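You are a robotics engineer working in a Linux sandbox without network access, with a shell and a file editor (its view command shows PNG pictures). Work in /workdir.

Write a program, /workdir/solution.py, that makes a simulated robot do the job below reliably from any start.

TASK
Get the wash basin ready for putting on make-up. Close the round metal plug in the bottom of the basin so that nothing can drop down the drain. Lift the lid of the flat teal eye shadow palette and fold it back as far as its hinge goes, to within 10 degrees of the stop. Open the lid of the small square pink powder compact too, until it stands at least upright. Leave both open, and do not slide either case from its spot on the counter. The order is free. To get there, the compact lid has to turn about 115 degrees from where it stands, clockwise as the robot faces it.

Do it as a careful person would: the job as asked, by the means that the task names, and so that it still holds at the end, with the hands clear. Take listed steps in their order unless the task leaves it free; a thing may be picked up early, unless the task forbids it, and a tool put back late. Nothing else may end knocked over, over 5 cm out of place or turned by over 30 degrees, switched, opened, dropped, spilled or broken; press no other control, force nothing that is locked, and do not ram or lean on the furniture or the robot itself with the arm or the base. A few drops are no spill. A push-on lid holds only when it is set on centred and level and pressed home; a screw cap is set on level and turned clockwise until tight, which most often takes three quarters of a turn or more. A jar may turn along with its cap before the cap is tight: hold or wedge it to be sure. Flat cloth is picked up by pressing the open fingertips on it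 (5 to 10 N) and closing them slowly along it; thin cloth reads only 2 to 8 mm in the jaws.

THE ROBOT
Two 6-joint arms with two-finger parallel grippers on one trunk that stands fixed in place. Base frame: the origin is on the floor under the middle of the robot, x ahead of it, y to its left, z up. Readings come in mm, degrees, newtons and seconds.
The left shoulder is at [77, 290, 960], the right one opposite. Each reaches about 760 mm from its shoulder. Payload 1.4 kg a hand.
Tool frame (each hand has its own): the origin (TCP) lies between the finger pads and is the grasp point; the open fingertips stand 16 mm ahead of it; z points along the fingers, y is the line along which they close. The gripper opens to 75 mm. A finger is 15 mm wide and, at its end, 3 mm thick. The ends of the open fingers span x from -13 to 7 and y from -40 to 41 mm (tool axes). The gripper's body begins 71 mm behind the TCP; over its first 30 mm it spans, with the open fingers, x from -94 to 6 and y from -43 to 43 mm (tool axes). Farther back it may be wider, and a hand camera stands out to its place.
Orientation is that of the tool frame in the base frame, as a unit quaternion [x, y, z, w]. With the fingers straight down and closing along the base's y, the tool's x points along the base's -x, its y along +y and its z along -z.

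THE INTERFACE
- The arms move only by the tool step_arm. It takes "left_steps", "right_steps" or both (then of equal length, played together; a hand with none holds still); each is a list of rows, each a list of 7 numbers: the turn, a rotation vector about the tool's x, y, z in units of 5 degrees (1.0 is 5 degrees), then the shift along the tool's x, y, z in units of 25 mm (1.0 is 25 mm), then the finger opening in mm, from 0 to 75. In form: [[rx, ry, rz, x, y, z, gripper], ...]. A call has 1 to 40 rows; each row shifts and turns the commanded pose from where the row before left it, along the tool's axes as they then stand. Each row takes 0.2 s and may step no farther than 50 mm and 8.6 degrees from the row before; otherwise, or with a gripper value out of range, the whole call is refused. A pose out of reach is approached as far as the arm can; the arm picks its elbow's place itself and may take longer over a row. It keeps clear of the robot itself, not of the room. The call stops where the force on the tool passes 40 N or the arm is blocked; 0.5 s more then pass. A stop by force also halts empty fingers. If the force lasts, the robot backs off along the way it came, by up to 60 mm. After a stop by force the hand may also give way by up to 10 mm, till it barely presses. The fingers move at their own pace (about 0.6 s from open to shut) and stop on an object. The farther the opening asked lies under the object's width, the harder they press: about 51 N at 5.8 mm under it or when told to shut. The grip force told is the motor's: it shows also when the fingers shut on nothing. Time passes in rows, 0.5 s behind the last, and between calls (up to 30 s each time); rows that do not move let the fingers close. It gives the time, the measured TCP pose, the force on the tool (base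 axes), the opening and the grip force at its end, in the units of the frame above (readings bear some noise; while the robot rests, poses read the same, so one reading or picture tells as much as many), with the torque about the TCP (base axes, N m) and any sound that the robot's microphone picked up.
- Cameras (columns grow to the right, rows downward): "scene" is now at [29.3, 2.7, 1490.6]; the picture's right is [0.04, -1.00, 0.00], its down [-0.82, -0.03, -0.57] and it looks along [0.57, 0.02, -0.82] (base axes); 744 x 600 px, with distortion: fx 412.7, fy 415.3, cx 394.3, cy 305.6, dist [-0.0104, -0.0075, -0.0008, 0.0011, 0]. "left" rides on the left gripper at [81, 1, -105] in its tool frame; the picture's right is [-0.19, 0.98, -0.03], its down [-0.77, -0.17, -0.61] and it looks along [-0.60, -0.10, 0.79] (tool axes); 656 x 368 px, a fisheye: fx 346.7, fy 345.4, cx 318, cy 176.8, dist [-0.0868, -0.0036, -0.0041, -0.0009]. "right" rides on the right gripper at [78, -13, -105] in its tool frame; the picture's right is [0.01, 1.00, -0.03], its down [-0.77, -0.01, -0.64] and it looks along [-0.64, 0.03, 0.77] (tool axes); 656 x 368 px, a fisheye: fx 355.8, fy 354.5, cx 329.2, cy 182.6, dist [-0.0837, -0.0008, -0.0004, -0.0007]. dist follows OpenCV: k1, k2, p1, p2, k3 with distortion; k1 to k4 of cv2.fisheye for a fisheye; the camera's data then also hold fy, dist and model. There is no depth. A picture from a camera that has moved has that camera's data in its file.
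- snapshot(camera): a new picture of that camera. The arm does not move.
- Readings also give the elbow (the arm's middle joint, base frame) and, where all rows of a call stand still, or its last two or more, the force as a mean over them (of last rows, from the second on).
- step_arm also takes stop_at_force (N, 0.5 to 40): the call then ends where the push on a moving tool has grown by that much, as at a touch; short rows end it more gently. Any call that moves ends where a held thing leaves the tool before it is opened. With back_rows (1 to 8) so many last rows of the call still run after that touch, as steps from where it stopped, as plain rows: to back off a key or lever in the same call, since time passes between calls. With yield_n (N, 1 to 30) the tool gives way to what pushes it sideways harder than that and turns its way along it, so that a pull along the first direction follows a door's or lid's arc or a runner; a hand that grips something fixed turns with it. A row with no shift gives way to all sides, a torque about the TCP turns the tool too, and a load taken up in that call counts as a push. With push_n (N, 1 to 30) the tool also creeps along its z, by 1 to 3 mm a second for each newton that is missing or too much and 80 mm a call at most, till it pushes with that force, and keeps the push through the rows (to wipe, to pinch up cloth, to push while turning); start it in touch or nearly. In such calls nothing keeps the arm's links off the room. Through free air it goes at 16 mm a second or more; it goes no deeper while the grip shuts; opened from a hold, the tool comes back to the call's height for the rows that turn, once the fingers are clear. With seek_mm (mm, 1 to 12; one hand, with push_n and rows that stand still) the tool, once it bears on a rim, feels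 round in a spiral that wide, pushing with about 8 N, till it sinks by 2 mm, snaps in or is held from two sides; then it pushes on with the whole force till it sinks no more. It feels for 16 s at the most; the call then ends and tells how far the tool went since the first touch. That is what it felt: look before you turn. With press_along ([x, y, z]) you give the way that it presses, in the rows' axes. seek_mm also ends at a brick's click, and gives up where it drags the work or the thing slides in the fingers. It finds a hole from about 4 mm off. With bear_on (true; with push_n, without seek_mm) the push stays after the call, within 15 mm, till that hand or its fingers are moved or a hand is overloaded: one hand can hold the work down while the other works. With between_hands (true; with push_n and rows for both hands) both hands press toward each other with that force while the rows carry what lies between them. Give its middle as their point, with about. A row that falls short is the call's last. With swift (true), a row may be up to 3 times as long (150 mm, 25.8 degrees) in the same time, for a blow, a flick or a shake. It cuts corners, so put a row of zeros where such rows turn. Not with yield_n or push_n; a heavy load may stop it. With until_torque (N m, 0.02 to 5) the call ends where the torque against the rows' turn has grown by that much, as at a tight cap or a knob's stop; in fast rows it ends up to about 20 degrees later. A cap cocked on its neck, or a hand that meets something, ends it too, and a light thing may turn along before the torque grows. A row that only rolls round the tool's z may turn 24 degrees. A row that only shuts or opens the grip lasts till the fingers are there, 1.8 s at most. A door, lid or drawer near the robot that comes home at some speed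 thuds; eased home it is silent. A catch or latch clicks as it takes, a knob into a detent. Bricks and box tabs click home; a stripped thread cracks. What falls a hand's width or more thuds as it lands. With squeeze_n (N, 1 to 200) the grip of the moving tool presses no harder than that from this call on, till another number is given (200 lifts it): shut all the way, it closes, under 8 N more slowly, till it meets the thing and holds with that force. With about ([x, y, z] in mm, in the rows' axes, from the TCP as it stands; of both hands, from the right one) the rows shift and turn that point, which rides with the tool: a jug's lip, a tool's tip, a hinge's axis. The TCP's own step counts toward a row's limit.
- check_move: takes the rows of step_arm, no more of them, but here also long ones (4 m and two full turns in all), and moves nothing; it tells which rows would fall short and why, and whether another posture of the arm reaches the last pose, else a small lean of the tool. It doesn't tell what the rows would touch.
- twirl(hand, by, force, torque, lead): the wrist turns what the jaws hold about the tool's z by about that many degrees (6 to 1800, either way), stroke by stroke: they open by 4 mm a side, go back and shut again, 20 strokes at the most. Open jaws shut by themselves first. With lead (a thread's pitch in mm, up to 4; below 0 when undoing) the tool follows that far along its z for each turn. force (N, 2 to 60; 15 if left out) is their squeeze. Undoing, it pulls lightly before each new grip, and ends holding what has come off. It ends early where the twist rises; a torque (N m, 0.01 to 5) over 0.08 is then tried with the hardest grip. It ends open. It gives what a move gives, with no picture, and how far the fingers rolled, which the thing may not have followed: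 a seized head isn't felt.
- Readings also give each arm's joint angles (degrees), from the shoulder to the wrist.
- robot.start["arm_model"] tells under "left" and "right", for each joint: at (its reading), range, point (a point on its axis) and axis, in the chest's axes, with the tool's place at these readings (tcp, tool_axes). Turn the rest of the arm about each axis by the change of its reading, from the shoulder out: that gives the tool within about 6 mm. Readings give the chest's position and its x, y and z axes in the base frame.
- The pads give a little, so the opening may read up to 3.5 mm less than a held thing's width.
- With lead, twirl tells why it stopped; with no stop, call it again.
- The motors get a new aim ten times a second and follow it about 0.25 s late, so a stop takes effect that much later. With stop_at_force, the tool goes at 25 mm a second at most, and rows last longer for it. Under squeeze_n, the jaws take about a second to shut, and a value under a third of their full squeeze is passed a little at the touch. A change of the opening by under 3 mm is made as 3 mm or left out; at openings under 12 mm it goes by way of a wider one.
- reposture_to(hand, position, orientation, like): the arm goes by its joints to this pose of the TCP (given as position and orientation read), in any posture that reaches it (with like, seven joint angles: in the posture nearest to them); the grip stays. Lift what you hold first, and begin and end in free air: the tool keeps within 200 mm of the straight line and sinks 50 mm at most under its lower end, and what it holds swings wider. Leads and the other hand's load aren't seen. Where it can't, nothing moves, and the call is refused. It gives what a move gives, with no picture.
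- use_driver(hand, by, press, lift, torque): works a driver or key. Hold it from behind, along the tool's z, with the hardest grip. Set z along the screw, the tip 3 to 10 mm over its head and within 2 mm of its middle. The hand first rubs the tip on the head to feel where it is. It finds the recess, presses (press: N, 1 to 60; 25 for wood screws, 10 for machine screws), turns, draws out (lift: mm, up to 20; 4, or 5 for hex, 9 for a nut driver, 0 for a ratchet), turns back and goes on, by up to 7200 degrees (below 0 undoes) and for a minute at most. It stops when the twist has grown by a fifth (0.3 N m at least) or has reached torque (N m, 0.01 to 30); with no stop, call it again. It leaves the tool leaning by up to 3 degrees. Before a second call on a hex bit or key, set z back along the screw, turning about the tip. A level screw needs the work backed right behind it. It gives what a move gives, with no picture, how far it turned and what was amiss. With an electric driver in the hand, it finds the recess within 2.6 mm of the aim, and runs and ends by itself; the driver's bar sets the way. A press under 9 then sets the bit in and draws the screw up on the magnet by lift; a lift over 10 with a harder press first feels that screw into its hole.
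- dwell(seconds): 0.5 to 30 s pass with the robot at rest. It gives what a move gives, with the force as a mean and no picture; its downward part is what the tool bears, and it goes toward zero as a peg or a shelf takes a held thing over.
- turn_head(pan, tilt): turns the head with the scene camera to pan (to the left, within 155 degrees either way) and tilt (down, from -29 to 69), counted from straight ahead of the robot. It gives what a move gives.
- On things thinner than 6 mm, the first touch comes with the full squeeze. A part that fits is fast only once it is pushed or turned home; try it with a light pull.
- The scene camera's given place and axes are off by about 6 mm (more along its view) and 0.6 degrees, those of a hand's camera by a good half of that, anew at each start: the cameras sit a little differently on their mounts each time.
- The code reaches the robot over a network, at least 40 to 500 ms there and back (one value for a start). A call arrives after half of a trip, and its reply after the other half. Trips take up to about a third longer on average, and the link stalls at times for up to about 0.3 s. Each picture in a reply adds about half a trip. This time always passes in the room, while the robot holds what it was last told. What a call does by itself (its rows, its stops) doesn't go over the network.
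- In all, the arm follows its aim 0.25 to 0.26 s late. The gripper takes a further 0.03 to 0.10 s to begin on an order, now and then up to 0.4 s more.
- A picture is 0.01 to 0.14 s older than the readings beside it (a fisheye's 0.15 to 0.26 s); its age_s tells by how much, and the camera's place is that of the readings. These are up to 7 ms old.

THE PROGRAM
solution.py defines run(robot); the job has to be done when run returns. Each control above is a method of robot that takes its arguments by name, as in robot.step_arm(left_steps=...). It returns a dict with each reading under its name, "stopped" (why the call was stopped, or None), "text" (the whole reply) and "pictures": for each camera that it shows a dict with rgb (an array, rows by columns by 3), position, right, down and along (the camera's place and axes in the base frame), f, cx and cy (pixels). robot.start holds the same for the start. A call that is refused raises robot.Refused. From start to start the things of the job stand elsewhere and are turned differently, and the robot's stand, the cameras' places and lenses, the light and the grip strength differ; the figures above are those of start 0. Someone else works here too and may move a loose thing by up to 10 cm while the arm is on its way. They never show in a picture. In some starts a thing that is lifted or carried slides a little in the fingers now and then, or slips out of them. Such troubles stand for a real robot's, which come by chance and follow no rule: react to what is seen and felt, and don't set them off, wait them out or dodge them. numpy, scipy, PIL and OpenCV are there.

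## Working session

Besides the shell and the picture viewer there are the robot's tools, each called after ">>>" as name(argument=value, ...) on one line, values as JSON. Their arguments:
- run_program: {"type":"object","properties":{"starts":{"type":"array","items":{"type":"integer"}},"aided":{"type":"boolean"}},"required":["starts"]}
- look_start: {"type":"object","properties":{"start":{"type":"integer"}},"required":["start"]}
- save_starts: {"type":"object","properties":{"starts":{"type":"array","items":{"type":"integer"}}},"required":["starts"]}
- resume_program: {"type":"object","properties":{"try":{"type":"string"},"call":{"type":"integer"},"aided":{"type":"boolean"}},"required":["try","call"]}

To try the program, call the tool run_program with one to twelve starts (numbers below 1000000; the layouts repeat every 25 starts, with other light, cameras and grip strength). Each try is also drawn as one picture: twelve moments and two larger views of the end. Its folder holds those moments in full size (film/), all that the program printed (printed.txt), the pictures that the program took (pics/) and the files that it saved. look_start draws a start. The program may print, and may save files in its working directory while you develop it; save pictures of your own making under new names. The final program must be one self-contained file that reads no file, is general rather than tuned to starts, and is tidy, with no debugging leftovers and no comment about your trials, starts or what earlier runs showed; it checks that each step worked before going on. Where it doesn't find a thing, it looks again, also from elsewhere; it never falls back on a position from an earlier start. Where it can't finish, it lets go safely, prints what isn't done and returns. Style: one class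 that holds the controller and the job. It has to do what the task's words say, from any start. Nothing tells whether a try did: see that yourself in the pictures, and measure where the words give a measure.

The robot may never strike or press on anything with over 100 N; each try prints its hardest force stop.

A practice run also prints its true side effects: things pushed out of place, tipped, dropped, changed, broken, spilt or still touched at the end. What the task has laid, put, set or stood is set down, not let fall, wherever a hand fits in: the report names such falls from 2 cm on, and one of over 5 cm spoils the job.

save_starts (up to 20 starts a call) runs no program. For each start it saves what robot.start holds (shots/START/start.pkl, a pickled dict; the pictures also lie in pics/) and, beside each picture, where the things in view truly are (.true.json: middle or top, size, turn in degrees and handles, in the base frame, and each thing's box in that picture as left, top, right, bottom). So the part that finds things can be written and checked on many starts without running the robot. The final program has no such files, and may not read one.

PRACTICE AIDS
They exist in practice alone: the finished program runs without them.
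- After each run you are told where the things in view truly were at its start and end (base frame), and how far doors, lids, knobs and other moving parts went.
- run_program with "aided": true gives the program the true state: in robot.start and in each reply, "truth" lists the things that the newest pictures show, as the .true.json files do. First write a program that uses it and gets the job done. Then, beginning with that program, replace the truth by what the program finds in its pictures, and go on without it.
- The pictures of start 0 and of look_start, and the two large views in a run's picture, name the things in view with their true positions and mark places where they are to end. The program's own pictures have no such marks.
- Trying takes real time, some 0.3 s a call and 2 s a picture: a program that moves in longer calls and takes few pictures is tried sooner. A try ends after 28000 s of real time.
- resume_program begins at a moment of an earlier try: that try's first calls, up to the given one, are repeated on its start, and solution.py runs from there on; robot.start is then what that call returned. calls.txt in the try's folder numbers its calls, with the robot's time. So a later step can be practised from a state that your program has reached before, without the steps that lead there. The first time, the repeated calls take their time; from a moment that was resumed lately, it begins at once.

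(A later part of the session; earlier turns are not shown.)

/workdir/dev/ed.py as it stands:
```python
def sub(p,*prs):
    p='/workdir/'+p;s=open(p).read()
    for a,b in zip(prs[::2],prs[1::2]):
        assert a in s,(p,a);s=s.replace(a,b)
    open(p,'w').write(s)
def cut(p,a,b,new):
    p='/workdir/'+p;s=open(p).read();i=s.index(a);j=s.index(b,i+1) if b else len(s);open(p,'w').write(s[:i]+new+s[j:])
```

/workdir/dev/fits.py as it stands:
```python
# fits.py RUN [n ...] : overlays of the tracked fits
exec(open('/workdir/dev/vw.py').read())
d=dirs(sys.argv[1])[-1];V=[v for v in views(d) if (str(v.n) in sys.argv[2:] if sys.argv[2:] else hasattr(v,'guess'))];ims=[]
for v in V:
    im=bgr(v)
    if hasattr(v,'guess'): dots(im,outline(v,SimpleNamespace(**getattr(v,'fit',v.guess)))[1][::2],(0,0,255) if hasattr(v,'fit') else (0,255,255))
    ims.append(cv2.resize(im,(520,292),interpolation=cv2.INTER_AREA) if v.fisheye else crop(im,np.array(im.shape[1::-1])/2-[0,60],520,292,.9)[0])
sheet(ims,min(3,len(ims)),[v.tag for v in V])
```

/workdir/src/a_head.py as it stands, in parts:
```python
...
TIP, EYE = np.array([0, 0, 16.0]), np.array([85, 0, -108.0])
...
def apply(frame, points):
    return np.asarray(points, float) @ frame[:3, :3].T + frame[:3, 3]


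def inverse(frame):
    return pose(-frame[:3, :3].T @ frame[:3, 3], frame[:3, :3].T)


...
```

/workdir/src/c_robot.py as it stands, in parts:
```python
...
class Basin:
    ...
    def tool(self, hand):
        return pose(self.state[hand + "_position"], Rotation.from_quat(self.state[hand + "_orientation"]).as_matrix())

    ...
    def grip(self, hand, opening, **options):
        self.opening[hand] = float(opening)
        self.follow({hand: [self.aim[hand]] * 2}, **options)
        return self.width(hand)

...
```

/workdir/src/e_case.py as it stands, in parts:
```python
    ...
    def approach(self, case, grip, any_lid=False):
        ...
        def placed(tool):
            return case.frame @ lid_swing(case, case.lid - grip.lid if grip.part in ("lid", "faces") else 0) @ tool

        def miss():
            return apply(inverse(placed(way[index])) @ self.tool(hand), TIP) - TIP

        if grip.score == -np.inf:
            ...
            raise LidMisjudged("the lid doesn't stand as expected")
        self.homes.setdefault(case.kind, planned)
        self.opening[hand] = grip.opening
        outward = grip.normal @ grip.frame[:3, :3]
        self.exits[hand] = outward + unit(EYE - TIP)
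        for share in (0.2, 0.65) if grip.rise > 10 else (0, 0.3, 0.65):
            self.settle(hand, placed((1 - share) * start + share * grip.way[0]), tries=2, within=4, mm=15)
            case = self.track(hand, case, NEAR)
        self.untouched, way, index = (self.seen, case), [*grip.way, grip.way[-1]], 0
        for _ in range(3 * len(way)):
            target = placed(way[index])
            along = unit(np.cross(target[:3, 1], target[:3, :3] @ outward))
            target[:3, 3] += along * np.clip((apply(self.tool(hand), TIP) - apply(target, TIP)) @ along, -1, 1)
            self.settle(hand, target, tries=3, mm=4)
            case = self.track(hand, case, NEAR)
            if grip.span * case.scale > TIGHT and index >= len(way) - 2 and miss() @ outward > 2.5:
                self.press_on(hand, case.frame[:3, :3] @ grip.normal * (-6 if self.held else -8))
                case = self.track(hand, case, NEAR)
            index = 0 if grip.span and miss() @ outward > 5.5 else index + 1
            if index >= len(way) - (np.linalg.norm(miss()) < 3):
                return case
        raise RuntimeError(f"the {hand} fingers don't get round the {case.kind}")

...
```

>>> run_program(starts=[3,4,5,11,18,20], aided=true)

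```text
start 3: the program ran to its end; ended at 246 s after 136 calls; force stops 0; side effects: compact tipped; compact was pushed out of place; picture: runs/077_start3/film.png
truly, at the start (base frame, mm): basin stopper middle [691.0, -33.0, 695.0], slid to 14.0 (shut 0.0, open 14.0); compact lid middle [635.0, 243.0, 810.0], turned to -0.0 degrees (shut 0.0, open 115.0); compact lid middle [493.0, -217.0, 809.0], turned to -0.0 degrees (shut 0.0, open 115.0); powder compact middle [494.0, -217.0, 799.0], turned -104.0 degrees; bathroom light switch middle [436.0, 309.0, 1198.0], turned to 50.0 degrees (shut 0.0, open 50.0); fan switch middle [488.0, 307.0, 1188.0], turned to -0.0 degrees (shut 0.0, open 50.0); tip-out tray middle [491.0, 15.0, 660.0], turned to -0.0 degrees (shut 0.0, open 40.0); eye shadow palette middle [636.0, 243.0, 800.0], turned -82.0 degrees
truly, at the end (base frame, mm): basin stopper middle [691.0, -33.0, 681.0], slid to 0.0 (shut 0.0, open 14.0); compact lid middle [635.0, 243.0, 810.0], turned to -0.0 degrees (shut 0.0, open 115.0); compact lid middle [527.0, -212.0, 796.0], turned to 57.8 degrees (shut 0.0, open 115.0); bathroom light switch middle [436.0, 309.0, 1198.0], turned to 50.0 degrees (shut 0.0, open 50.0); fan switch middle [488.0, 307.0, 1188.0], turned to -0.0 degrees (shut 0.0, open 50.0)
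truly, parts that move: basin stopper slides from 0 (shut) to 14 (open) mm: 14 at the start, -0 to 14 on the way, 0 at the end; compact lid turns from 0 (shut) to 115 (open) degrees: -0 at the start, -0 to -0 on the way, -0 at the end; compact lid turns from 0 (shut) to 115 (open) degrees: -0 at the start, -0 to -0 on the way, -0 at the end; bathroom light switch turns from 0 (shut) to 50 (open) degrees: 50 at the start, 50 to 50 on the way, 50 at the end; fan switch turns from 0 (shut) to 50 (open) degrees: -0 at the start, -0 to -0 on the way, -0 at the end; tip-out tray turns from 0 (shut) to 40 (open) degrees: -0 at the start, -0 to -0 on the way, -0 at the end; compact lid turns from 0 (shut) to 115 (open) degrees: -0 at the start, -0 to -0 on the way, -0 at the end; hot basin tap turns from 0 (shut) to 120 (open) degrees: 0 at the start, 0 to 0 on the way, 0 at the end

start 4: the program ran to its end; ended at 384 s after 231 calls; force stops 0; side effects: palette on the floor; palette was pushed out of place; palette was dropped, not set down; picture: runs/077_start4/film.png
truly, at the start (base frame, mm): basin stopper middle [586.0, -1.0, 710.0], slid to 14.0 (shut 0.0, open 14.0); compact lid middle [631.0, 307.0, 824.0], turned to -0.0 degrees (shut 0.0, open 115.0); compact lid middle [320.0, -63.0, 822.0], turned to -0.0 degrees (shut 0.0, open 115.0); body lotion pump middle [171.0, -654.0, 954.0], slid to -0.0 (shut 0.0, open 12.0); framed picture middle [230.0, -708.0, 930.0], turned -130.0 degrees; body lotion bottle middle [179.0, -653.0, 849.0], turned -142.0 degrees; sprayer trigger middle [316.0, -438.0, 695.0], turned to -0.0 degrees (shut 0.0, open 9.0); bidet sprayer middle [349.0, -453.0, 674.0], turned 140.0 degrees; flush lever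 middle [193.0, -456.0, 695.0], turned to -0.0 degrees (shut 0.0, open 32.0); bath soap box middle [573.0, -279.0, 1065.0], turned -130.0 degrees; soap pump middle [527.0, -197.0, 982.0], slid to -0.0 (shut 0.0, open 12.0); soap bottle middle [524.0, -204.0, 885.0], turned -150.0 degrees; powder compact middle [320.0, -62.0, 813.0], turned -5.0 degrees; tip-out tray middle [458.0, 160.0, 675.0], turned to -0.0 degrees (shut 0.0, open 40.0); tank lid middle [166.0, -664.0, 748.0], turned 140.0 degrees; eye shadow palette middle [631.0, 307.0, 814.0], turned 149.0 degrees
truly, at the end (base frame, mm): basin stopper middle [586.0, -1.0, 696.0], slid to 0.0 (shut 0.0, open 14.0); compact lid middle [326.0, 277.0, 29.0], turned to -0.0 degrees (shut 0.0, open 115.0); compact lid middle [325.0, -23.0, 842.0], turned to 115.0 degrees (shut 0.0, open 115.0); bathroom light switch middle [594.0, 426.0, 1212.0], turned to 50.0 degrees (shut 0.0, open 50.0); fan switch middle [634.0, 392.0, 1203.0], turned to -0.0 degrees (shut 0.0, open 50.0); toothbrush middle [656.0, -214.0, 1140.0], turned -40.0 degrees; bath soap box middle [573.0, -279.0, 1065.0], turned -130.0 degrees; small rubber duck middle [609.0, -221.0, 1068.0], turned -160.0 degrees; soap pump middle [527.0, -197.0, 982.0], slid to -0.0 (shut 0.0, open 12.0); right mirror door middle [533.0, -259.0, 1738.0], slid to 0.0 (shut 0.0, open 225.0)
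truly, parts that move: basin stopper slides from 0 (shut) to 14 (open) mm: 14 at the start, -0 to 14 on the way, 0 at the end; compact lid turns from 0 (shut) to 115 (open) degrees: -0 at the start, -0 to -0 on the way, -0 at the end; compact lid turns from 0 (shut) to 115 (open) degrees: -0 at the start, -0 to -0 on the way, -0 at the end; body lotion pump slides from 0 (shut) to 12 (open) mm: -0 at the start, -0 to -0 on the way, -0 at the end; sprayer trigger turns from 0 (shut) to 9 (open) degrees: -0 at the start, -0 to -0 on the way, -0 at the end; flush lever turns from 0 (shut) to 32 (open) degrees: -0 at the start, -0 to -0 on the way, -0 at the end; soap pump slides from 0 (shut) to 12 (open) mm: -0 at the start, -0 to -0 on the way, -0 at the end; tip-out tray turns from 0 (shut) to 40 (open) degrees: -0 at the start, -0 to -0 on the way, -0 at the end

start 5: the program ran to its end; ended at 190 s after 91 calls; force stops 0; side effects: none; picture: runs/077_start5/film.png
truly, at the start (base frame, mm): basin stopper middle [613.0, -42.0, 701.0], slid to 14.0 (shut 0.0, open 14.0); compact lid middle [751.0, 192.0, 816.0], turned to -0.0 degrees (shut 0.0, open 115.0); compact lid middle [317.0, -76.0, 814.0], turned to -0.0 degrees (shut 0.0, open 115.0); powder compact middle [318.0, -75.0, 805.0], turned -54.0 degrees; tip-out tray middle [492.0, 125.0, 666.0], turned to -0.0 degrees (shut 0.0, open 40.0); soap pump middle [585.0, -295.0, 973.0], slid to -0.0 (shut 0.0, open 12.0); soap bottle middle [579.0, -300.0, 876.0], turned -169.0 degrees; bath soap box middle [588.0, -319.0, 1056.0], turned -133.0 degrees; small rubber duck middle [626.0, -263.0, 1059.0], turned -163.0 degrees
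truly, at the end (base frame, mm): basin stopper middle [613.0, -42.0, 687.0], slid to -0.0 (shut 0.0, open 14.0); compact lid middle [751.0, 192.0, 816.0], turned to -0.0 degrees (shut 0.0, open 115.0); compact lid middle [316.0, -73.0, 814.0], turned to -0.0 degrees (shut 0.0, open 115.0); bathroom light switch middle [640.0, 385.0, 1204.0], turned to 50.0 degrees (shut 0.0, open 50.0); toothbrush middle [673.0, -258.0, 1131.0], turned -43.0 degrees; fan switch middle [678.0, 349.0, 1194.0], turned to -0.0 degrees (shut 0.0, open 50.0); bath soap box middle [588.0, -319.0, 1056.0], turned -133.0 degrees; small rubber duck middle [626.0, -263.0, 1059.0], turned -163.0 degrees; right mirror door middle [549.0, -297.0, 1729.0], slid to 0.0 (shut 0.0, open 225.0)
truly, parts that move: basin stopper slides from 0 (shut) to 14 (open) mm: 14 at the start, -0 to 14 on the way, -0 at the end; compact lid turns from 0 (shut) to 115 (open) degrees: -0 at the start, -0 to -0 on the way, -0 at the end; compact lid turns from 0 (shut) to 115 (open) degrees: -0 at the start, -0 to -0 on the way, -0 at the end; tip-out tray turns from 0 (shut) to 40 (open) degrees: -0 at the start, -0 to -0 on the way, -0 at the end; soap pump slides from 0 (shut) to 12 (open) mm: -0 at the start, -0 to -0 on the way, -0 at the end; bathroom light switch turns from 0 (shut) to 50 (open) degrees: 50 at the start, 50 to 50 on the way, 50 at the end; fan switch turns from 0 (shut) to 50 (open) degrees: -0 at the start, -0 to -0 on the way, -0 at the end; right mirror door slides from 0 (shut) to 225 (open) mm: 0 at the start, 0 to 0 on the way, 0 at the end

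start 11: the program ran to its end; ended at 168 s after 97 calls; force stops 0; side effects: none; picture: runs/077_start11/film.png
truly, at the start (base frame, mm): basin stopper middle [495.0, 409.0, 706.0], slid to 14.0 (shut 0.0, open 14.0); compact lid middle [454.0, 684.0, 819.0], turned to -0.0 degrees (shut 0.0, open 115.0); compact lid middle [473.0, 177.0, 818.0], turned to -0.0 degrees (shut 0.0, open 115.0); flush lever middle [522.0, -191.0, 690.0], turned to -0.0 degrees (shut 0.0, open 32.0); body lotion bottle middle [646.0, -344.0, 849.0], turned -99.0 degrees; body lotion pump middle [641.0, -350.0, 953.0], slid to -0.0 (shut 0.0, open 12.0); tank lid middle [644.0, -361.0, 745.0], turned -177.0 degrees; framed picture middle [721.0, -349.0, 929.0], turned -87.0 degrees; sprayer trigger middle [599.0, -94.0, 690.0], turned to -0.0 degrees (shut 0.0, open 9.0); powder compact middle [473.0, 176.0, 809.0], turned 108.0 degrees; tip-out tray middle [291.0, 438.0, 670.0], turned to -0.0 degrees (shut 0.0, open 40.0); bidet sprayer middle [630.0, -75.0, 670.0], turned -163.0 degrees; soap pump middle [631.0, 218.0, 978.0], slid to -0.0 (shut 0.0, open 12.0); fan switch middle [260.0, 728.0, 1199.0], turned to -0.0 degrees (shut 0.0, open 50.0); bathroom light switch middle [208.0, 725.0, 1208.0], turned to 50.0 degrees (shut 0.0, open 50.0); small rubber duck middle [663.0, 265.0, 1064.0], turned -117.0 degrees
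truly, at the end (base frame, mm): basin stopper middle [495.0, 409.0, 692.0], slid to 0.0 (shut 0.0, open 14.0); compact lid middle [454.0, 684.0, 819.0], turned to -0.0 degrees (shut 0.0, open 115.0); compact lid middle [477.0, 176.0, 817.0], turned to -0.0 degrees (shut 0.0, open 115.0); toothbrush middle [692.0, 302.0, 1135.0], turned 3.0 degrees; small rubber duck middle [663.0, 265.0, 1064.0], turned -117.0 degrees; bath soap box middle [677.0, 198.0, 1060.0], turned -87.0 degrees
truly, parts that move: basin stopper slides from 0 (shut) to 14 (open) mm: 14 at the start, -0 to 14 on the way, 0 at the end; compact lid turns from 0 (shut) to 115 (open) degrees: -0 at the start, -0 to -0 on the way, -0 at the end; compact lid turns from 0 (shut) to 115 (open) degrees: -0 at the start, -0 to -0 on the way, -0 at the end; flush lever turns from 0 (shut) to 32 (open) degrees: -0 at the start, -0 to -0 on the way, -0 at the end; body lotion pump slides from 0 (shut) to 12 (open) mm: -0 at the start, -0 to -0 on the way, -0 at the end; sprayer trigger turns from 0 (shut) to 9 (open) degrees: -0 at the start, -0 to -0 on the way, -0 at the end; tip-out tray turns from 0 (shut) to 40 (open) degrees: -0 at the start, -0 to -0 on the way, -0 at the end; soap pump slides from 0 (shut) to 12 (open) mm: -0 at the start, -0 to -0 on the way, -0 at the end

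start 18: the program ran to its end; ended at 150 s after 92 calls; force stops 0; side effects: none; picture: runs/077_start18/film.png
truly, at the start (base frame, mm): basin stopper middle [552.0, -23.0, 710.0], slid to 14.0 (shut 0.0, open 14.0); compact lid middle [314.0, -96.0, 822.0], turned to -0.0 degrees (shut 0.0, open 115.0); powder compact middle [315.0, -96.0, 813.0], turned -102.0 degrees; soap pump middle [468.0, -222.0, 982.0], slid to -0.0 (shut 0.0, open 12.0); soap bottle middle [462.0, -226.0, 885.0], turned -173.0 degrees; bath soap box middle [507.0, -298.0, 1065.0], turned -137.0 degrees; small rubber duck middle [548.0, -244.0, 1068.0], turned -167.0 degrees; tip-out tray middle [444.0, 152.0, 674.0], turned to -0.0 degrees (shut 0.0, open 40.0); toothbrush middle [596.0, -243.0, 1140.0], turned -47.0 degrees; cold basin tap middle [595.0, -192.0, 856.0], turned to 0.0 degrees (shut 0.0, open 120.0)
truly, at the end (base frame, mm): basin stopper middle [552.0, -23.0, 696.0], slid to 0.0 (shut 0.0, open 14.0); compact lid middle [758.0, 135.0, 825.0], turned to -0.0 degrees (shut 0.0, open 115.0); compact lid middle [300.0, -104.0, 822.0], turned to -0.0 degrees (shut 0.0, open 115.0); toothbrush middle [596.0, -243.0, 1140.0], turned -47.0 degrees; bath soap box middle [507.0, -298.0, 1065.0], turned -137.0 degrees; small rubber duck middle [548.0, -244.0, 1068.0], turned -167.0 degrees; bathroom light switch middle [611.0, 400.0, 1212.0], turned to 50.0 degrees (shut 0.0, open 50.0); soap pump middle [468.0, -222.0, 982.0], slid to -0.0 (shut 0.0, open 12.0); fan switch middle [646.0, 362.0, 1203.0], turned to -0.0 degrees (shut 0.0, open 50.0); right mirror door middle [469.0, -273.0, 1738.0], slid to 0.0 (shut 0.0, open 225.0)
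truly, parts that move: basin stopper slides from 0 (shut) to 14 (open) mm: 14 at the start, -0 to 14 on the way, 0 at the end; compact lid turns from 0 (shut) to 115 (open) degrees: -0 at the start, -0 to -0 on the way, -0 at the end; soap pump slides from 0 (shut) to 12 (open) mm: -0 at the start, -0 to -0 on the way, -0 at the end; tip-out tray turns from 0 (shut) to 40 (open) degrees: -0 at the start, -0 to -0 on the way, -0 at the end; cold basin tap turns from 0 (shut) to 120 (open) degrees: 0 at the start, 0 to 0 on the way, 0 at the end; bathroom light switch turns from 0 (shut) to 50 (open) degrees: 50 at the start, 50 to 50 on the way, 50 at the end; fan switch turns from 0 (shut) to 50 (open) degrees: -0 at the start, -0 to -0 on the way, -0 at the end; compact lid turns from 0 (shut) to 115 (open) degrees: -0 at the start, -0 to -0 on the way, -0 at the end

start 20: the program ran to its end; ended at 175 s after 95 calls; force stops 0; side effects: none; picture: runs/077_start20/film.png
truly, at the start (base frame, mm): basin stopper middle [558.0, -75.0, 695.0], slid to 14.0 (shut 0.0, open 14.0); compact lid middle [651.0, 222.0, 808.0], turned to -0.0 degrees (shut 0.0, open 115.0); compact lid middle [282.0, -99.0, 806.0], turned to -0.0 degrees (shut 0.0, open 115.0); bath soap box middle [509.0, -349.0, 1049.0], turned -138.0 degrees; soap pump middle [473.0, -282.0, 967.0], slid to -0.0 (shut 0.0, open 12.0); soap bottle middle [467.0, -286.0, 869.0], turned -173.0 degrees; small rubber duck middle [551.0, -296.0, 1053.0], turned -168.0 degrees; sprayer trigger middle [232.0, -472.0, 679.0], turned to -0.0 degrees (shut 0.0, open 9.0); framed picture middle [111.0, -728.0, 915.0], turned -138.0 degrees; bidet sprayer middle [263.0, -492.0,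 659.0], turned 132.0 degrees; body lotion bottle middle [68.0, -667.0, 834.0], turned -150.0 degrees; flush lever middle [108.0, -474.0, 679.0], turned to -0.0 degrees (shut 0.0, open 32.0); tip-out tray middle [452.0, 101.0, 659.0], turned to -0.0 degrees (shut 0.0, open 40.0); eye shadow palette middle [651.0, 222.0, 798.0], turned 173.0 degrees; powder compact middle [282.0, -100.0, 797.0], turned 129.0 degrees; toothbrush middle [599.0, -296.0, 1124.0], turned -48.0 degrees
truly, at the end (base frame, mm): basin stopper middle [558.0, -75.0, 681.0], slid to -0.0 (shut 0.0, open 14.0); compact lid middle [651.0, 222.0, 808.0], turned to -0.0 degrees (shut 0.0, open 115.0); compact lid middle [276.0, -94.0, 806.0], turned to -0.0 degrees (shut 0.0, open 115.0); bathroom light switch middle [623.0, 347.0, 1197.0], turned to 50.0 degrees (shut 0.0, open 50.0); fan switch middle [658.0, 308.0, 1188.0], turned to -0.0 degrees (shut 0.0, open 50.0); toothbrush middle [599.0, -296.0, 1124.0], turned -48.0 degrees; right mirror door middle [471.0, -324.0, 1722.0], slid to 0.0 (shut 0.0, open 225.0); bath soap box middle [509.0, -349.0, 1049.0], turned -138.0 degrees; small rubber duck middle [551.0, -296.0, 1053.0], turned -168.0 degrees; soap pump middle [473.0, -282.0, 967.0], slid to -0.0 (shut 0.0, open 12.0)
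truly, parts that move: basin stopper slides from 0 (shut) to 14 (open) mm: 14 at the start, -0 to 14 on the way, -0 at the end; compact lid turns from 0 (shut) to 115 (open) degrees: -0 at the start, -0 to -0 on the way, -0 at the end; compact lid turns from 0 (shut) to 115 (open) degrees: -0 at the start, -0 to -0 on the way, -0 at the end; soap pump slides from 0 (shut) to 12 (open) mm: -0 at the start, -0 to -0 on the way, -0 at the end; sprayer trigger turns from 0 (shut) to 9 (open) degrees: -0 at the start, -0 to -0 on the way, -0 at the end; flush lever turns from 0 (shut) to 32 (open) degrees: -0 at the start, -0 to -0 on the way, -0 at the end; tip-out tray turns from 0 (shut) to 40 (open) degrees: -0 at the start, -0 to -0 on the way, -0 at the end; bathroom light switch turns from 0 (shut) to 50 (open) degrees: 50 at the start, 50 to 50 on the way, 50 at the end
```

```bash
cd /workdir; dev/tr 077 | grep -v "^ROOM\|^PRESS\|^DROP" | cut -c1-160
```

```text
== runs/077_start11 97 168.2 s step_arm
SETTING (0, 0, -1) 119 25
DOWN compact 0
    return Basin.approach(s,case,grip,*a)
  File "solution.py", line 1077, in approach
    if index >= len(way) - (np.linalg.norm(miss()) < 3):
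  File "solution.py", line 1047, in miss
    return apply(inverse(placed(way[index])) @ self.tool(hand), TIP) - TIP
IndexError: list index out of range

== runs/077_start18 92 150.3 s step_arm
SETTING (0, -55, 1) 103 14
DOWN compact 0
    return Basin.approach(s,case,grip,*a)
  File "solution.py", line 1077, in approach
    if index >= len(way) - (np.linalg.norm(miss()) < 3):
  File "solution.py", line 1047, in miss
    return apply(inverse(placed(way[index])) @ self.tool(hand), TIP) - TIP
IndexError: list index out of range

== runs/077_start20 95 175.0 s step_arm
SETTING (0, 5, -1) 53 -19
DOWN compact 0
    return Basin.approach(s,case,grip,*a)
  File "solution.py", line 1077, in approach
    if index >= len(way) - (np.linalg.norm(miss()) < 3):
  File "solution.py", line 1047, in miss
    return apply(inverse(placed(way[index])) @ self.tool(hand), TIP) - TIP
IndexError: list index out of range

== runs/077_start3 136 245.7 s step_arm
SETTING (0, 60, -1) 103 13
133 TEXT left hand out of reach, approached as far as the arm can: row 1 (row 1: the arm is stretched; short by 0.0 mm and 4.0 degrees)
DOWN compact 60
    return Basin.approach(s,case,grip,*a)
  File "solution.py", line 1077, in approach
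    if index >= len(way) - (np.linalg.norm(miss()) < 3):
  File "solution.py", line 1047, in miss
    return apply(inverse(placed(way[index])) @ self.tool(hand), TIP) - TIP
IndexError: list index out of range

== runs/077_start4 231 383.5 s step_arm
SETTING (0, 5, 1) 119 24
Trying again, as the left fingers don't get round the compact.
DOWN compact 119
SEEN compact lid 112 [-0. -1.] -2.0 true 115 off [-1. -1.  0.] yaw -2
230 TEXT heard: thud, thud
    return Basin.approach(s,case,grip,*a)
  File "solution.py", line 1077, in approach
    if index >= len(way) - (np.linalg.norm(miss()) < 3):
  File "solution.py", line 1047, in miss
    return apply(inverse(placed(way[index])) @ self.tool(hand), TIP) - TIP
IndexError: list index out of range

== runs/077_start5 91 189.9 s step_arm
SETTING (0, -15, 1) 119 24
DOWN compact 0
    return Basin.approach(s,case,grip,*a)
  File "solution.py", line 1077, in approach
    if index >= len(way) - (np.linalg.norm(miss()) < 3):
  File "solution.py", line 1047, in miss
    return apply(inverse(placed(way[index])) @ self.tool(hand), TIP) - TIP
IndexError: list index out of range
```

```bash
cd /workdir; dev/tr 077_start4 all | sed -n '/MARK up/,$p' | head -75 | cut -c1-120
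```

```text
MARK up59 59 89.5
SETTING (0, 5, 1) 119 24
61 l sup 0.82 k0.955 L0 [-0.4  3.5  4. ] y [57  1  0] 56.2 0.0
63 l sup 0.83 k0.955 L0 [0.2 3.4 4.2] y [57  0  1] 56.2 -0.0
TAKE compact right [-18.   -0.1   5.4] [-55.9   2.2  82.9] score 30.0
65 r sup 0.93 k0.955 L0 [ 11.5  10.6 -48.9] y [ 5 57 -1] 75.0 -0.0
67 r sup 0.91 k0.955 L0 [ -7.4  -7.4 -48.3] y [ 0 57 -1] 75.0 -0.0
69 r sup 0.85 k0.955 L0 [-14.9   0.3 -33. ] y [ 0 57 -1] 75.0 -0.0
71 r sup 0.87 k0.955 L0 [-17.   -0.2 -17.3] y [ 0 57 -1] 75.0 -0.0
73 r sup 0.83 k0.955 L0 [-17.   -0.    5.7] y [ 1 57 -2] 75.0 -0.0
76 r sup 0.74 k0.955 L0 [-17.6   0.1   6.1] y [ 1 57  0] 51.8 0.0
79 r sup 0.72 k0.955 L0 [-17.5   0.2   6.1] y [ 1 57  0] 51.8 -0.0
82 r sup 0.80 k0.955 L0 [-17.7   0.2   5.7] y [ 1 57  0] 51.8 -0.0
TAKE compact left [ 0.  2. 12.] [-29.2  -3.3 -95.6] score 36.0
84 l sup 0.95 k0.955 L0 [-11.5   4.7  73.4] y [-7 57 -3] 75.0 -0.0
87 l sup 0.91 k0.955 L0 [ 4.5  2.4 67.5] y [ 1 57 -2] 75.0 -0.0
90 l sup 0.89 k0.955 L0 [-0.1  3.2 50.7] y [ 0 57 -2] 75.0 -0.0
92 l sup 0.93 k0.955 L0 [-0.8  3.  36.5] y [ 0 57 -2] 75.0 -0.0
94 l sup 0.90 k0.955 L0 [-0.1  1.6 12.2] y [ 0 57 -3] 75.0 -0.0
97 l sup 0.87 k0.955 L0 [-0.3  1.2 12.5] y [ 0 57 -4] 54.0 0.0
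101 r sup 0.63 k0.955 L59 [-17.6  -0.    6.2] y [ 1 57  1] 51.8 59.8
104 r sup 0.56 k0.955 L59 [-17.6  -0.    5. ] y [ 0 57  1] 51.8 59.8
TAKE compact left [  0.  -12.   42.9] [  8.7 -49.8 -86.3] score 15.0
106 l sup 0.74 k0.955 L61 [-0.1 22.4 99.8] y [ -4  47 -32] 75.0 59.8
109 l sup 0.78 k0.955 L60 [ 11.5  27.3 105.3] y [  0  49 -30] 40.0 59.9
111 l sup 0.60 k0.955 L60 [ 7.4 14.8 90.4] y [  0  50 -29] 40.0 59.9
113 l sup 0.54 k0.955 L60 [12.9 11.7 77.4] y [  0  49 -29] 40.0 59.9
117 l sup 0.48 k0.955 L59 [13.1 -0.7 60.2] y [ -1  49 -30] 40.0 59.9
119 l sup 0.50 k0.955 L61 [ 4.3 -8.2 51.5] y [  0  48 -31] 40.0 59.9
121 l sup 0.46 k0.955 L59 [ 9.  -6.5 54.3] y [  1  51 -26] 40.0 60.0
125 l sup 0.56 k0.955 L61 [ 2.2 -9.3 50.9] y [ -1  48 -31] 40.0 60.0
128 l sup 0.49 k0.955 L60 [ 9.  -6.1 56.1] y [  1  51 -26] 40.0 60.0
131 l sup 0.50 k0.955 L61 [ 3.3 -8.9 50.4] y [ -1  49 -30] 40.0 60.0
135 l sup 0.46 k0.955 L60 [ 9.2 -4.5 54.4] y [  1  51 -26] 40.0 60.1
139 l sup 0.52 k0.955 L62 [ 2.6 -8.6 52.3] y [  0  49 -30] 40.0 60.1
143 l sup 0.48 k0.955 L60 [ 9.7 -5.5 52.4] y [  1  52 -25] 40.0 60.1
Trying again, as the left fingers don't get round the compact.
146 r sup 0.55 k0.955 L60 [-17.4  -0.7   5.5] y [ 1 57  2] 51.6 60.2
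149 r sup 0.53 k0.955 L60 [-17.6  -0.    4.8] y [ 0 57  0] 51.6 60.2
TAKE compact left [  0.  -12.   42.9] [  8.7 -49.8 -86.3] score 19.0
151 l sup 0.79 k0.955 L62 [ 7.6 18.9 98.3] y [ -4  48 -30] 75.0 60.2
154 l sup 0.78 k0.955 L61 [  6.4  23.4 105.9] y [ -1  50 -28] 40.0 60.3
156 l sup 0.72 k0.955 L60 [11.4 20.  92.7] y [ -1  50 -29] 40.0 60.3
158 l sup 0.51 k0.955 L60 [10.8  6.7 76.9] y [  0  50 -28] 40.0 60.3
160 l sup 0.49 k0.955 L60 [10.   0.5 64.1] y [  1  50 -28] 40.0 60.3
164 l sup 0.42 k0.955 L61 [  0.  -13.8  43.3] y [ -1  49 -29] 40.0 60.4
167 l sup 0.56 k0.955 L58 [  1.6 -11.3  46.1] y [  0  48 -31] 4.8 61.2
MARK down171 171 275.5
173 l sup 0.62 k0.955 L116 [  2.2 -48.5  38.9] y [ 1 50 28] 4.8 115.0
DOWN compact 119
180 s sup 0.72 k0.977 L112 [-0.2 -0.8  0. ] y [-2 57  0] False 115.0
SEEN compact lid 112 [-0. -1.] -2.0 true 115 off [-1. -1.  0.] yaw -2
MARK palette 182 299.9
185 l sup 0.62 k1.080 L0 [-34.3  45.4  86.3] y [50 22 18] 74.8 -0.0
TAKE palette left [-60.2  -0.3  16.3] [ 86.6   0.  -50. ] score -6.0
189 l sup 0.85 k1.080 L0 [-124.4    3.4   60.6] y [-1 57  9] 74.8 -0.0
191 l sup 0.95 k1.080 L0 [-114.2   -7.5   64.5] y [ 0 56 12] 74.8 -0.0
193 l sup 0.57 k1.080 L0 [-82.5  -7.3  48.2] y [ 0 56 11] 74.8 -0.0
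195 l sup 0.58 k1.080 L0 [-60.6  -5.4  43.6] y [-1 56 11] 74.8 -0.0
197 l sup 0.75 k1.080 L0 [-60.9  -4.8  24.8] y [ 0 56 11] 74.8 -0.0
201 l sup 0.84 k1.080 L0 [-60.9  -2.1  27.2] y [ 0 56 11] 74.8 -0.0
205 l sup 0.79 k1.080 L0 [-64.4  -1.6  21.8] y [ 2 57  6] 74.8 -0.0
209 l sup 0.84 k1.080 L0 [-64.3  -1.4  22.1] y [-1 57  6] 74.8 -0.0
213 l sup 0.82 k1.080 L0 [-62.7   1.1  24.6] y [-1 57  2] 74.8 -0.0
217 l sup 0.85 k1.080 L0 [-64.3  -1.3  23.5] y [-1 57  3] 74.8 -0.0
221 l sup 0.73 k1.080 L0 [-62.8  -1.7  20.9] y [ 3 57  2] 75.0 -0.0
223 l sup 0.70 k1.080 L0 [-64.8  -1.   14.7] y [ 4 57  2] 75.0 -0.0
227 l sup 0.66 k1.080 L0 [-65.7  -1.   10.9] y [ 2 57 -1] 75.0 -0.0
230 TEXT heard: thud, thud
    return Basin.approach(s,case,grip,*a)
  File "solution.py", line 1077, in approach
    if index >= len(way) - (np.linalg.norm(miss()) < 3):
  File "solution.py", line 1047, in miss
    return apply(inverse(placed(way[index])) @ self.tool(hand), TIP) - TIP
IndexError: list index out of range
```

```bash
cd /workdir; python - <<'P'
import sys; sys.path.insert(0,'dev')
from ed import *
sub('src/e_case.py','''        def miss():
            return apply(inverse(placed(way[index])) @ self.tool(hand), TIP) - TIP
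''','''        def missing(tool):
            return apply(inverse(placed(tool)) @ self.tool(hand), TIP) - TIP
''','''and miss() @ outward > 2.5:''','''and missing(way[index]) @ outward > 2.5:''',
'''            index = 0 if grip.span and miss() @ outward > 5.5 else index + 1
            if index >= len(way) - (np.linalg.norm(miss()) < 3):''','''            miss = missing(way[index])
            index = 0 if grip.span and miss @ outward > 5.5 else index + 1
            if index >= len(way) - (np.linalg.norm(miss) < 3):''')
P
cat dev/lg2.py; python dev/lg2.py 077_start4 114 131 | cut -c1-220
```

```text
exec(open('/workdir/dev/vw.py').read())
d=dirs(sys.argv[1])[-1];L=pickle.load(open(d+'/log.pkl','rb'))
for e in L['log']:
    if int(sys.argv[2])<=e['n']<=int(sys.argv[3]): print(e['n'],e['h'][0],e['tool'][:3,3],'q',e['q'].round(),'lag',e['lag'],e['g'],(e['stop'] or '')[:30])
114 l [ 293.    40.4 1160.4] q [ 23. -14. 104.  41.  44.  77.] lag [ 0.1 -0.3  0.1  0.4  0.3 -0.2] 40.0 
115 l [ 292.2   40.7 1160.4] q [ 23. -14. 104.  41.  44.  77.] lag [ 0.1 -0.3 -0.9  1.3  0.2 -0.2] 40.0 
116 l [ 290.9   41.3 1164.6] q [ 23. -14. 103.  43.  44.  77.] lag [ 0.1 -0.3 -0.5  0.8  0.1 -0.2] 40.0 
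118 l [ 307.    29.9 1151.6] q [ 24. -11. 105.  36.  44.  78.] lag [ 0.2 -0.4  0.3  0.1  0.1 -0.1] 40.0 
120 l [ 296.6   39.  1156.5] q [ 22. -15. 110.  31.  42.  80.] lag [-0.2  0.1 -0.2  0.3 -0.5 -0.1] 40.0 
122 l [ 308.7   29.9 1151.9] q [ 23. -11. 105.  36.  44.  79.] lag [ 0.1 -0.3 -0.1  0.3 -0.  -0.8] 40.0 
123 l [ 308.8   30.  1151.9] q [ 23. -11. 105.  36.  44.  79.] lag [ 0.2 -0.3 -0.2  1.   0.2 -0.9] 40.0 
124 l [ 307.4   31.  1150. ] q [ 23. -11. 105.  37.  44.  78.] lag [ 0.2 -0.3 -0.5  1.   0.3 -0.6] 40.0 
126 l [ 295.6   39.8 1159.6] q [ 22. -16. 109.  33.  43.  80.] lag [-0.2  0.1  0.4 -0.  -0.6  0. ] 40.0 
127 l [ 295.6   39.7 1157.5] q [ 22. -16. 110.  32.  43.  80.] lag [-0.2  0.1  0.4 -0.3 -0.9 -0.1] 40.0 
129 l [ 307.5   28.3 1148.1] q [ 24. -11. 107.  34.  44.  79.] lag [ 0.  -0.4 -0.7  0.9  0.  -0.7] 40.0 
130 l [ 307.9   29.1 1150.5] q [ 23. -11. 106.  35.  44.  79.] lag [ 0.1 -0.4 -0.6  1.1  0.2 -0.6] 40.0 
```

```bash
cd /workdir; python dev/fits.py 077_start4 117 119 121 164
```

```text
(no output)
```

View /workdir/dev/t.png

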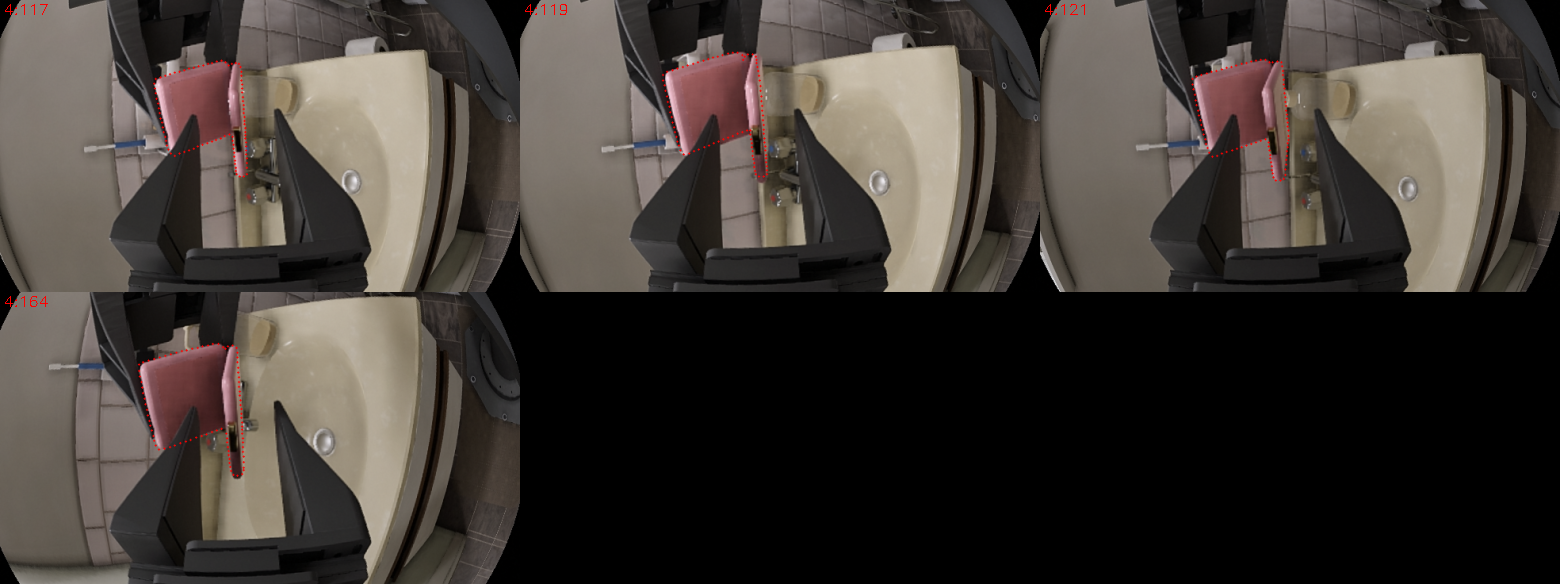

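```bash
cd /workdir; python - <<'P'
import sys; sys.path.insert(0,'dev')
from ed import *
sub('src/e_case.py','''            index = 0 if grip.span and miss @ outward > 5.5 else index + 1
''','''            short = grip.span > 0 and miss @ outward > 5.5
            index, repeated = (0, False) if short and repeated else (index + (not short), short)
''','''self.untouched, way, index = (self.seen, case), [*grip.way, grip.way[-1]], 0''','''self.untouched, way, index, repeated = (self.seen, case), [*grip.way, grip.way[-1]], 0, False''',
'for _ in range(3 * len(way)):','for _ in range(3 * len(way) + 3):')
P
src/mk j6; sed -n '/def approach/,/def take/p' src/e_case.py | tail -22
```

```text
undefined: set() unused: {'time'}
        self.exits[hand] = outward + unit(EYE - TIP)
        for share in (0.2, 0.65) if grip.rise > 10 else (0, 0.3, 0.65):
            self.settle(hand, placed((1 - share) * start + share * grip.way[0]), tries=2, within=4, mm=15)
            case = self.track(hand, case, NEAR)
        self.untouched, way, index, repeated = (self.seen, case), [*grip.way, grip.way[-1]], 0, False
        for _ in range(3 * len(way) + 3):
            target = placed(way[index])
            along = unit(np.cross(target[:3, 1], target[:3, :3] @ outward))
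            target[:3, 3] += along * np.clip((apply(self.tool(hand), TIP) - apply(target, TIP)) @ along, -1, 1)
            self.settle(hand, target, tries=3, mm=4)
            case = self.track(hand, case, NEAR)
            if grip.span * case.scale > TIGHT and index >= len(way) - 2 and missing(way[index]) @ outward > 2.5:
                self.press_on(hand, case.frame[:3, :3] @ grip.normal * (-6 if self.held else -8))
                case = self.track(hand, case, NEAR)
            miss = missing(way[index])
            short = grip.span > 0 and miss @ outward > 5.5
            index, repeated = (0, False) if short and repeated else (index + (not short), short)
            if index >= len(way) - (np.linalg.norm(miss) < 3):
                return case
        raise RuntimeError(f"the {hand} fingers don't get round the {case.kind}")

    def take(self, case, grip, any_lid=False):
```

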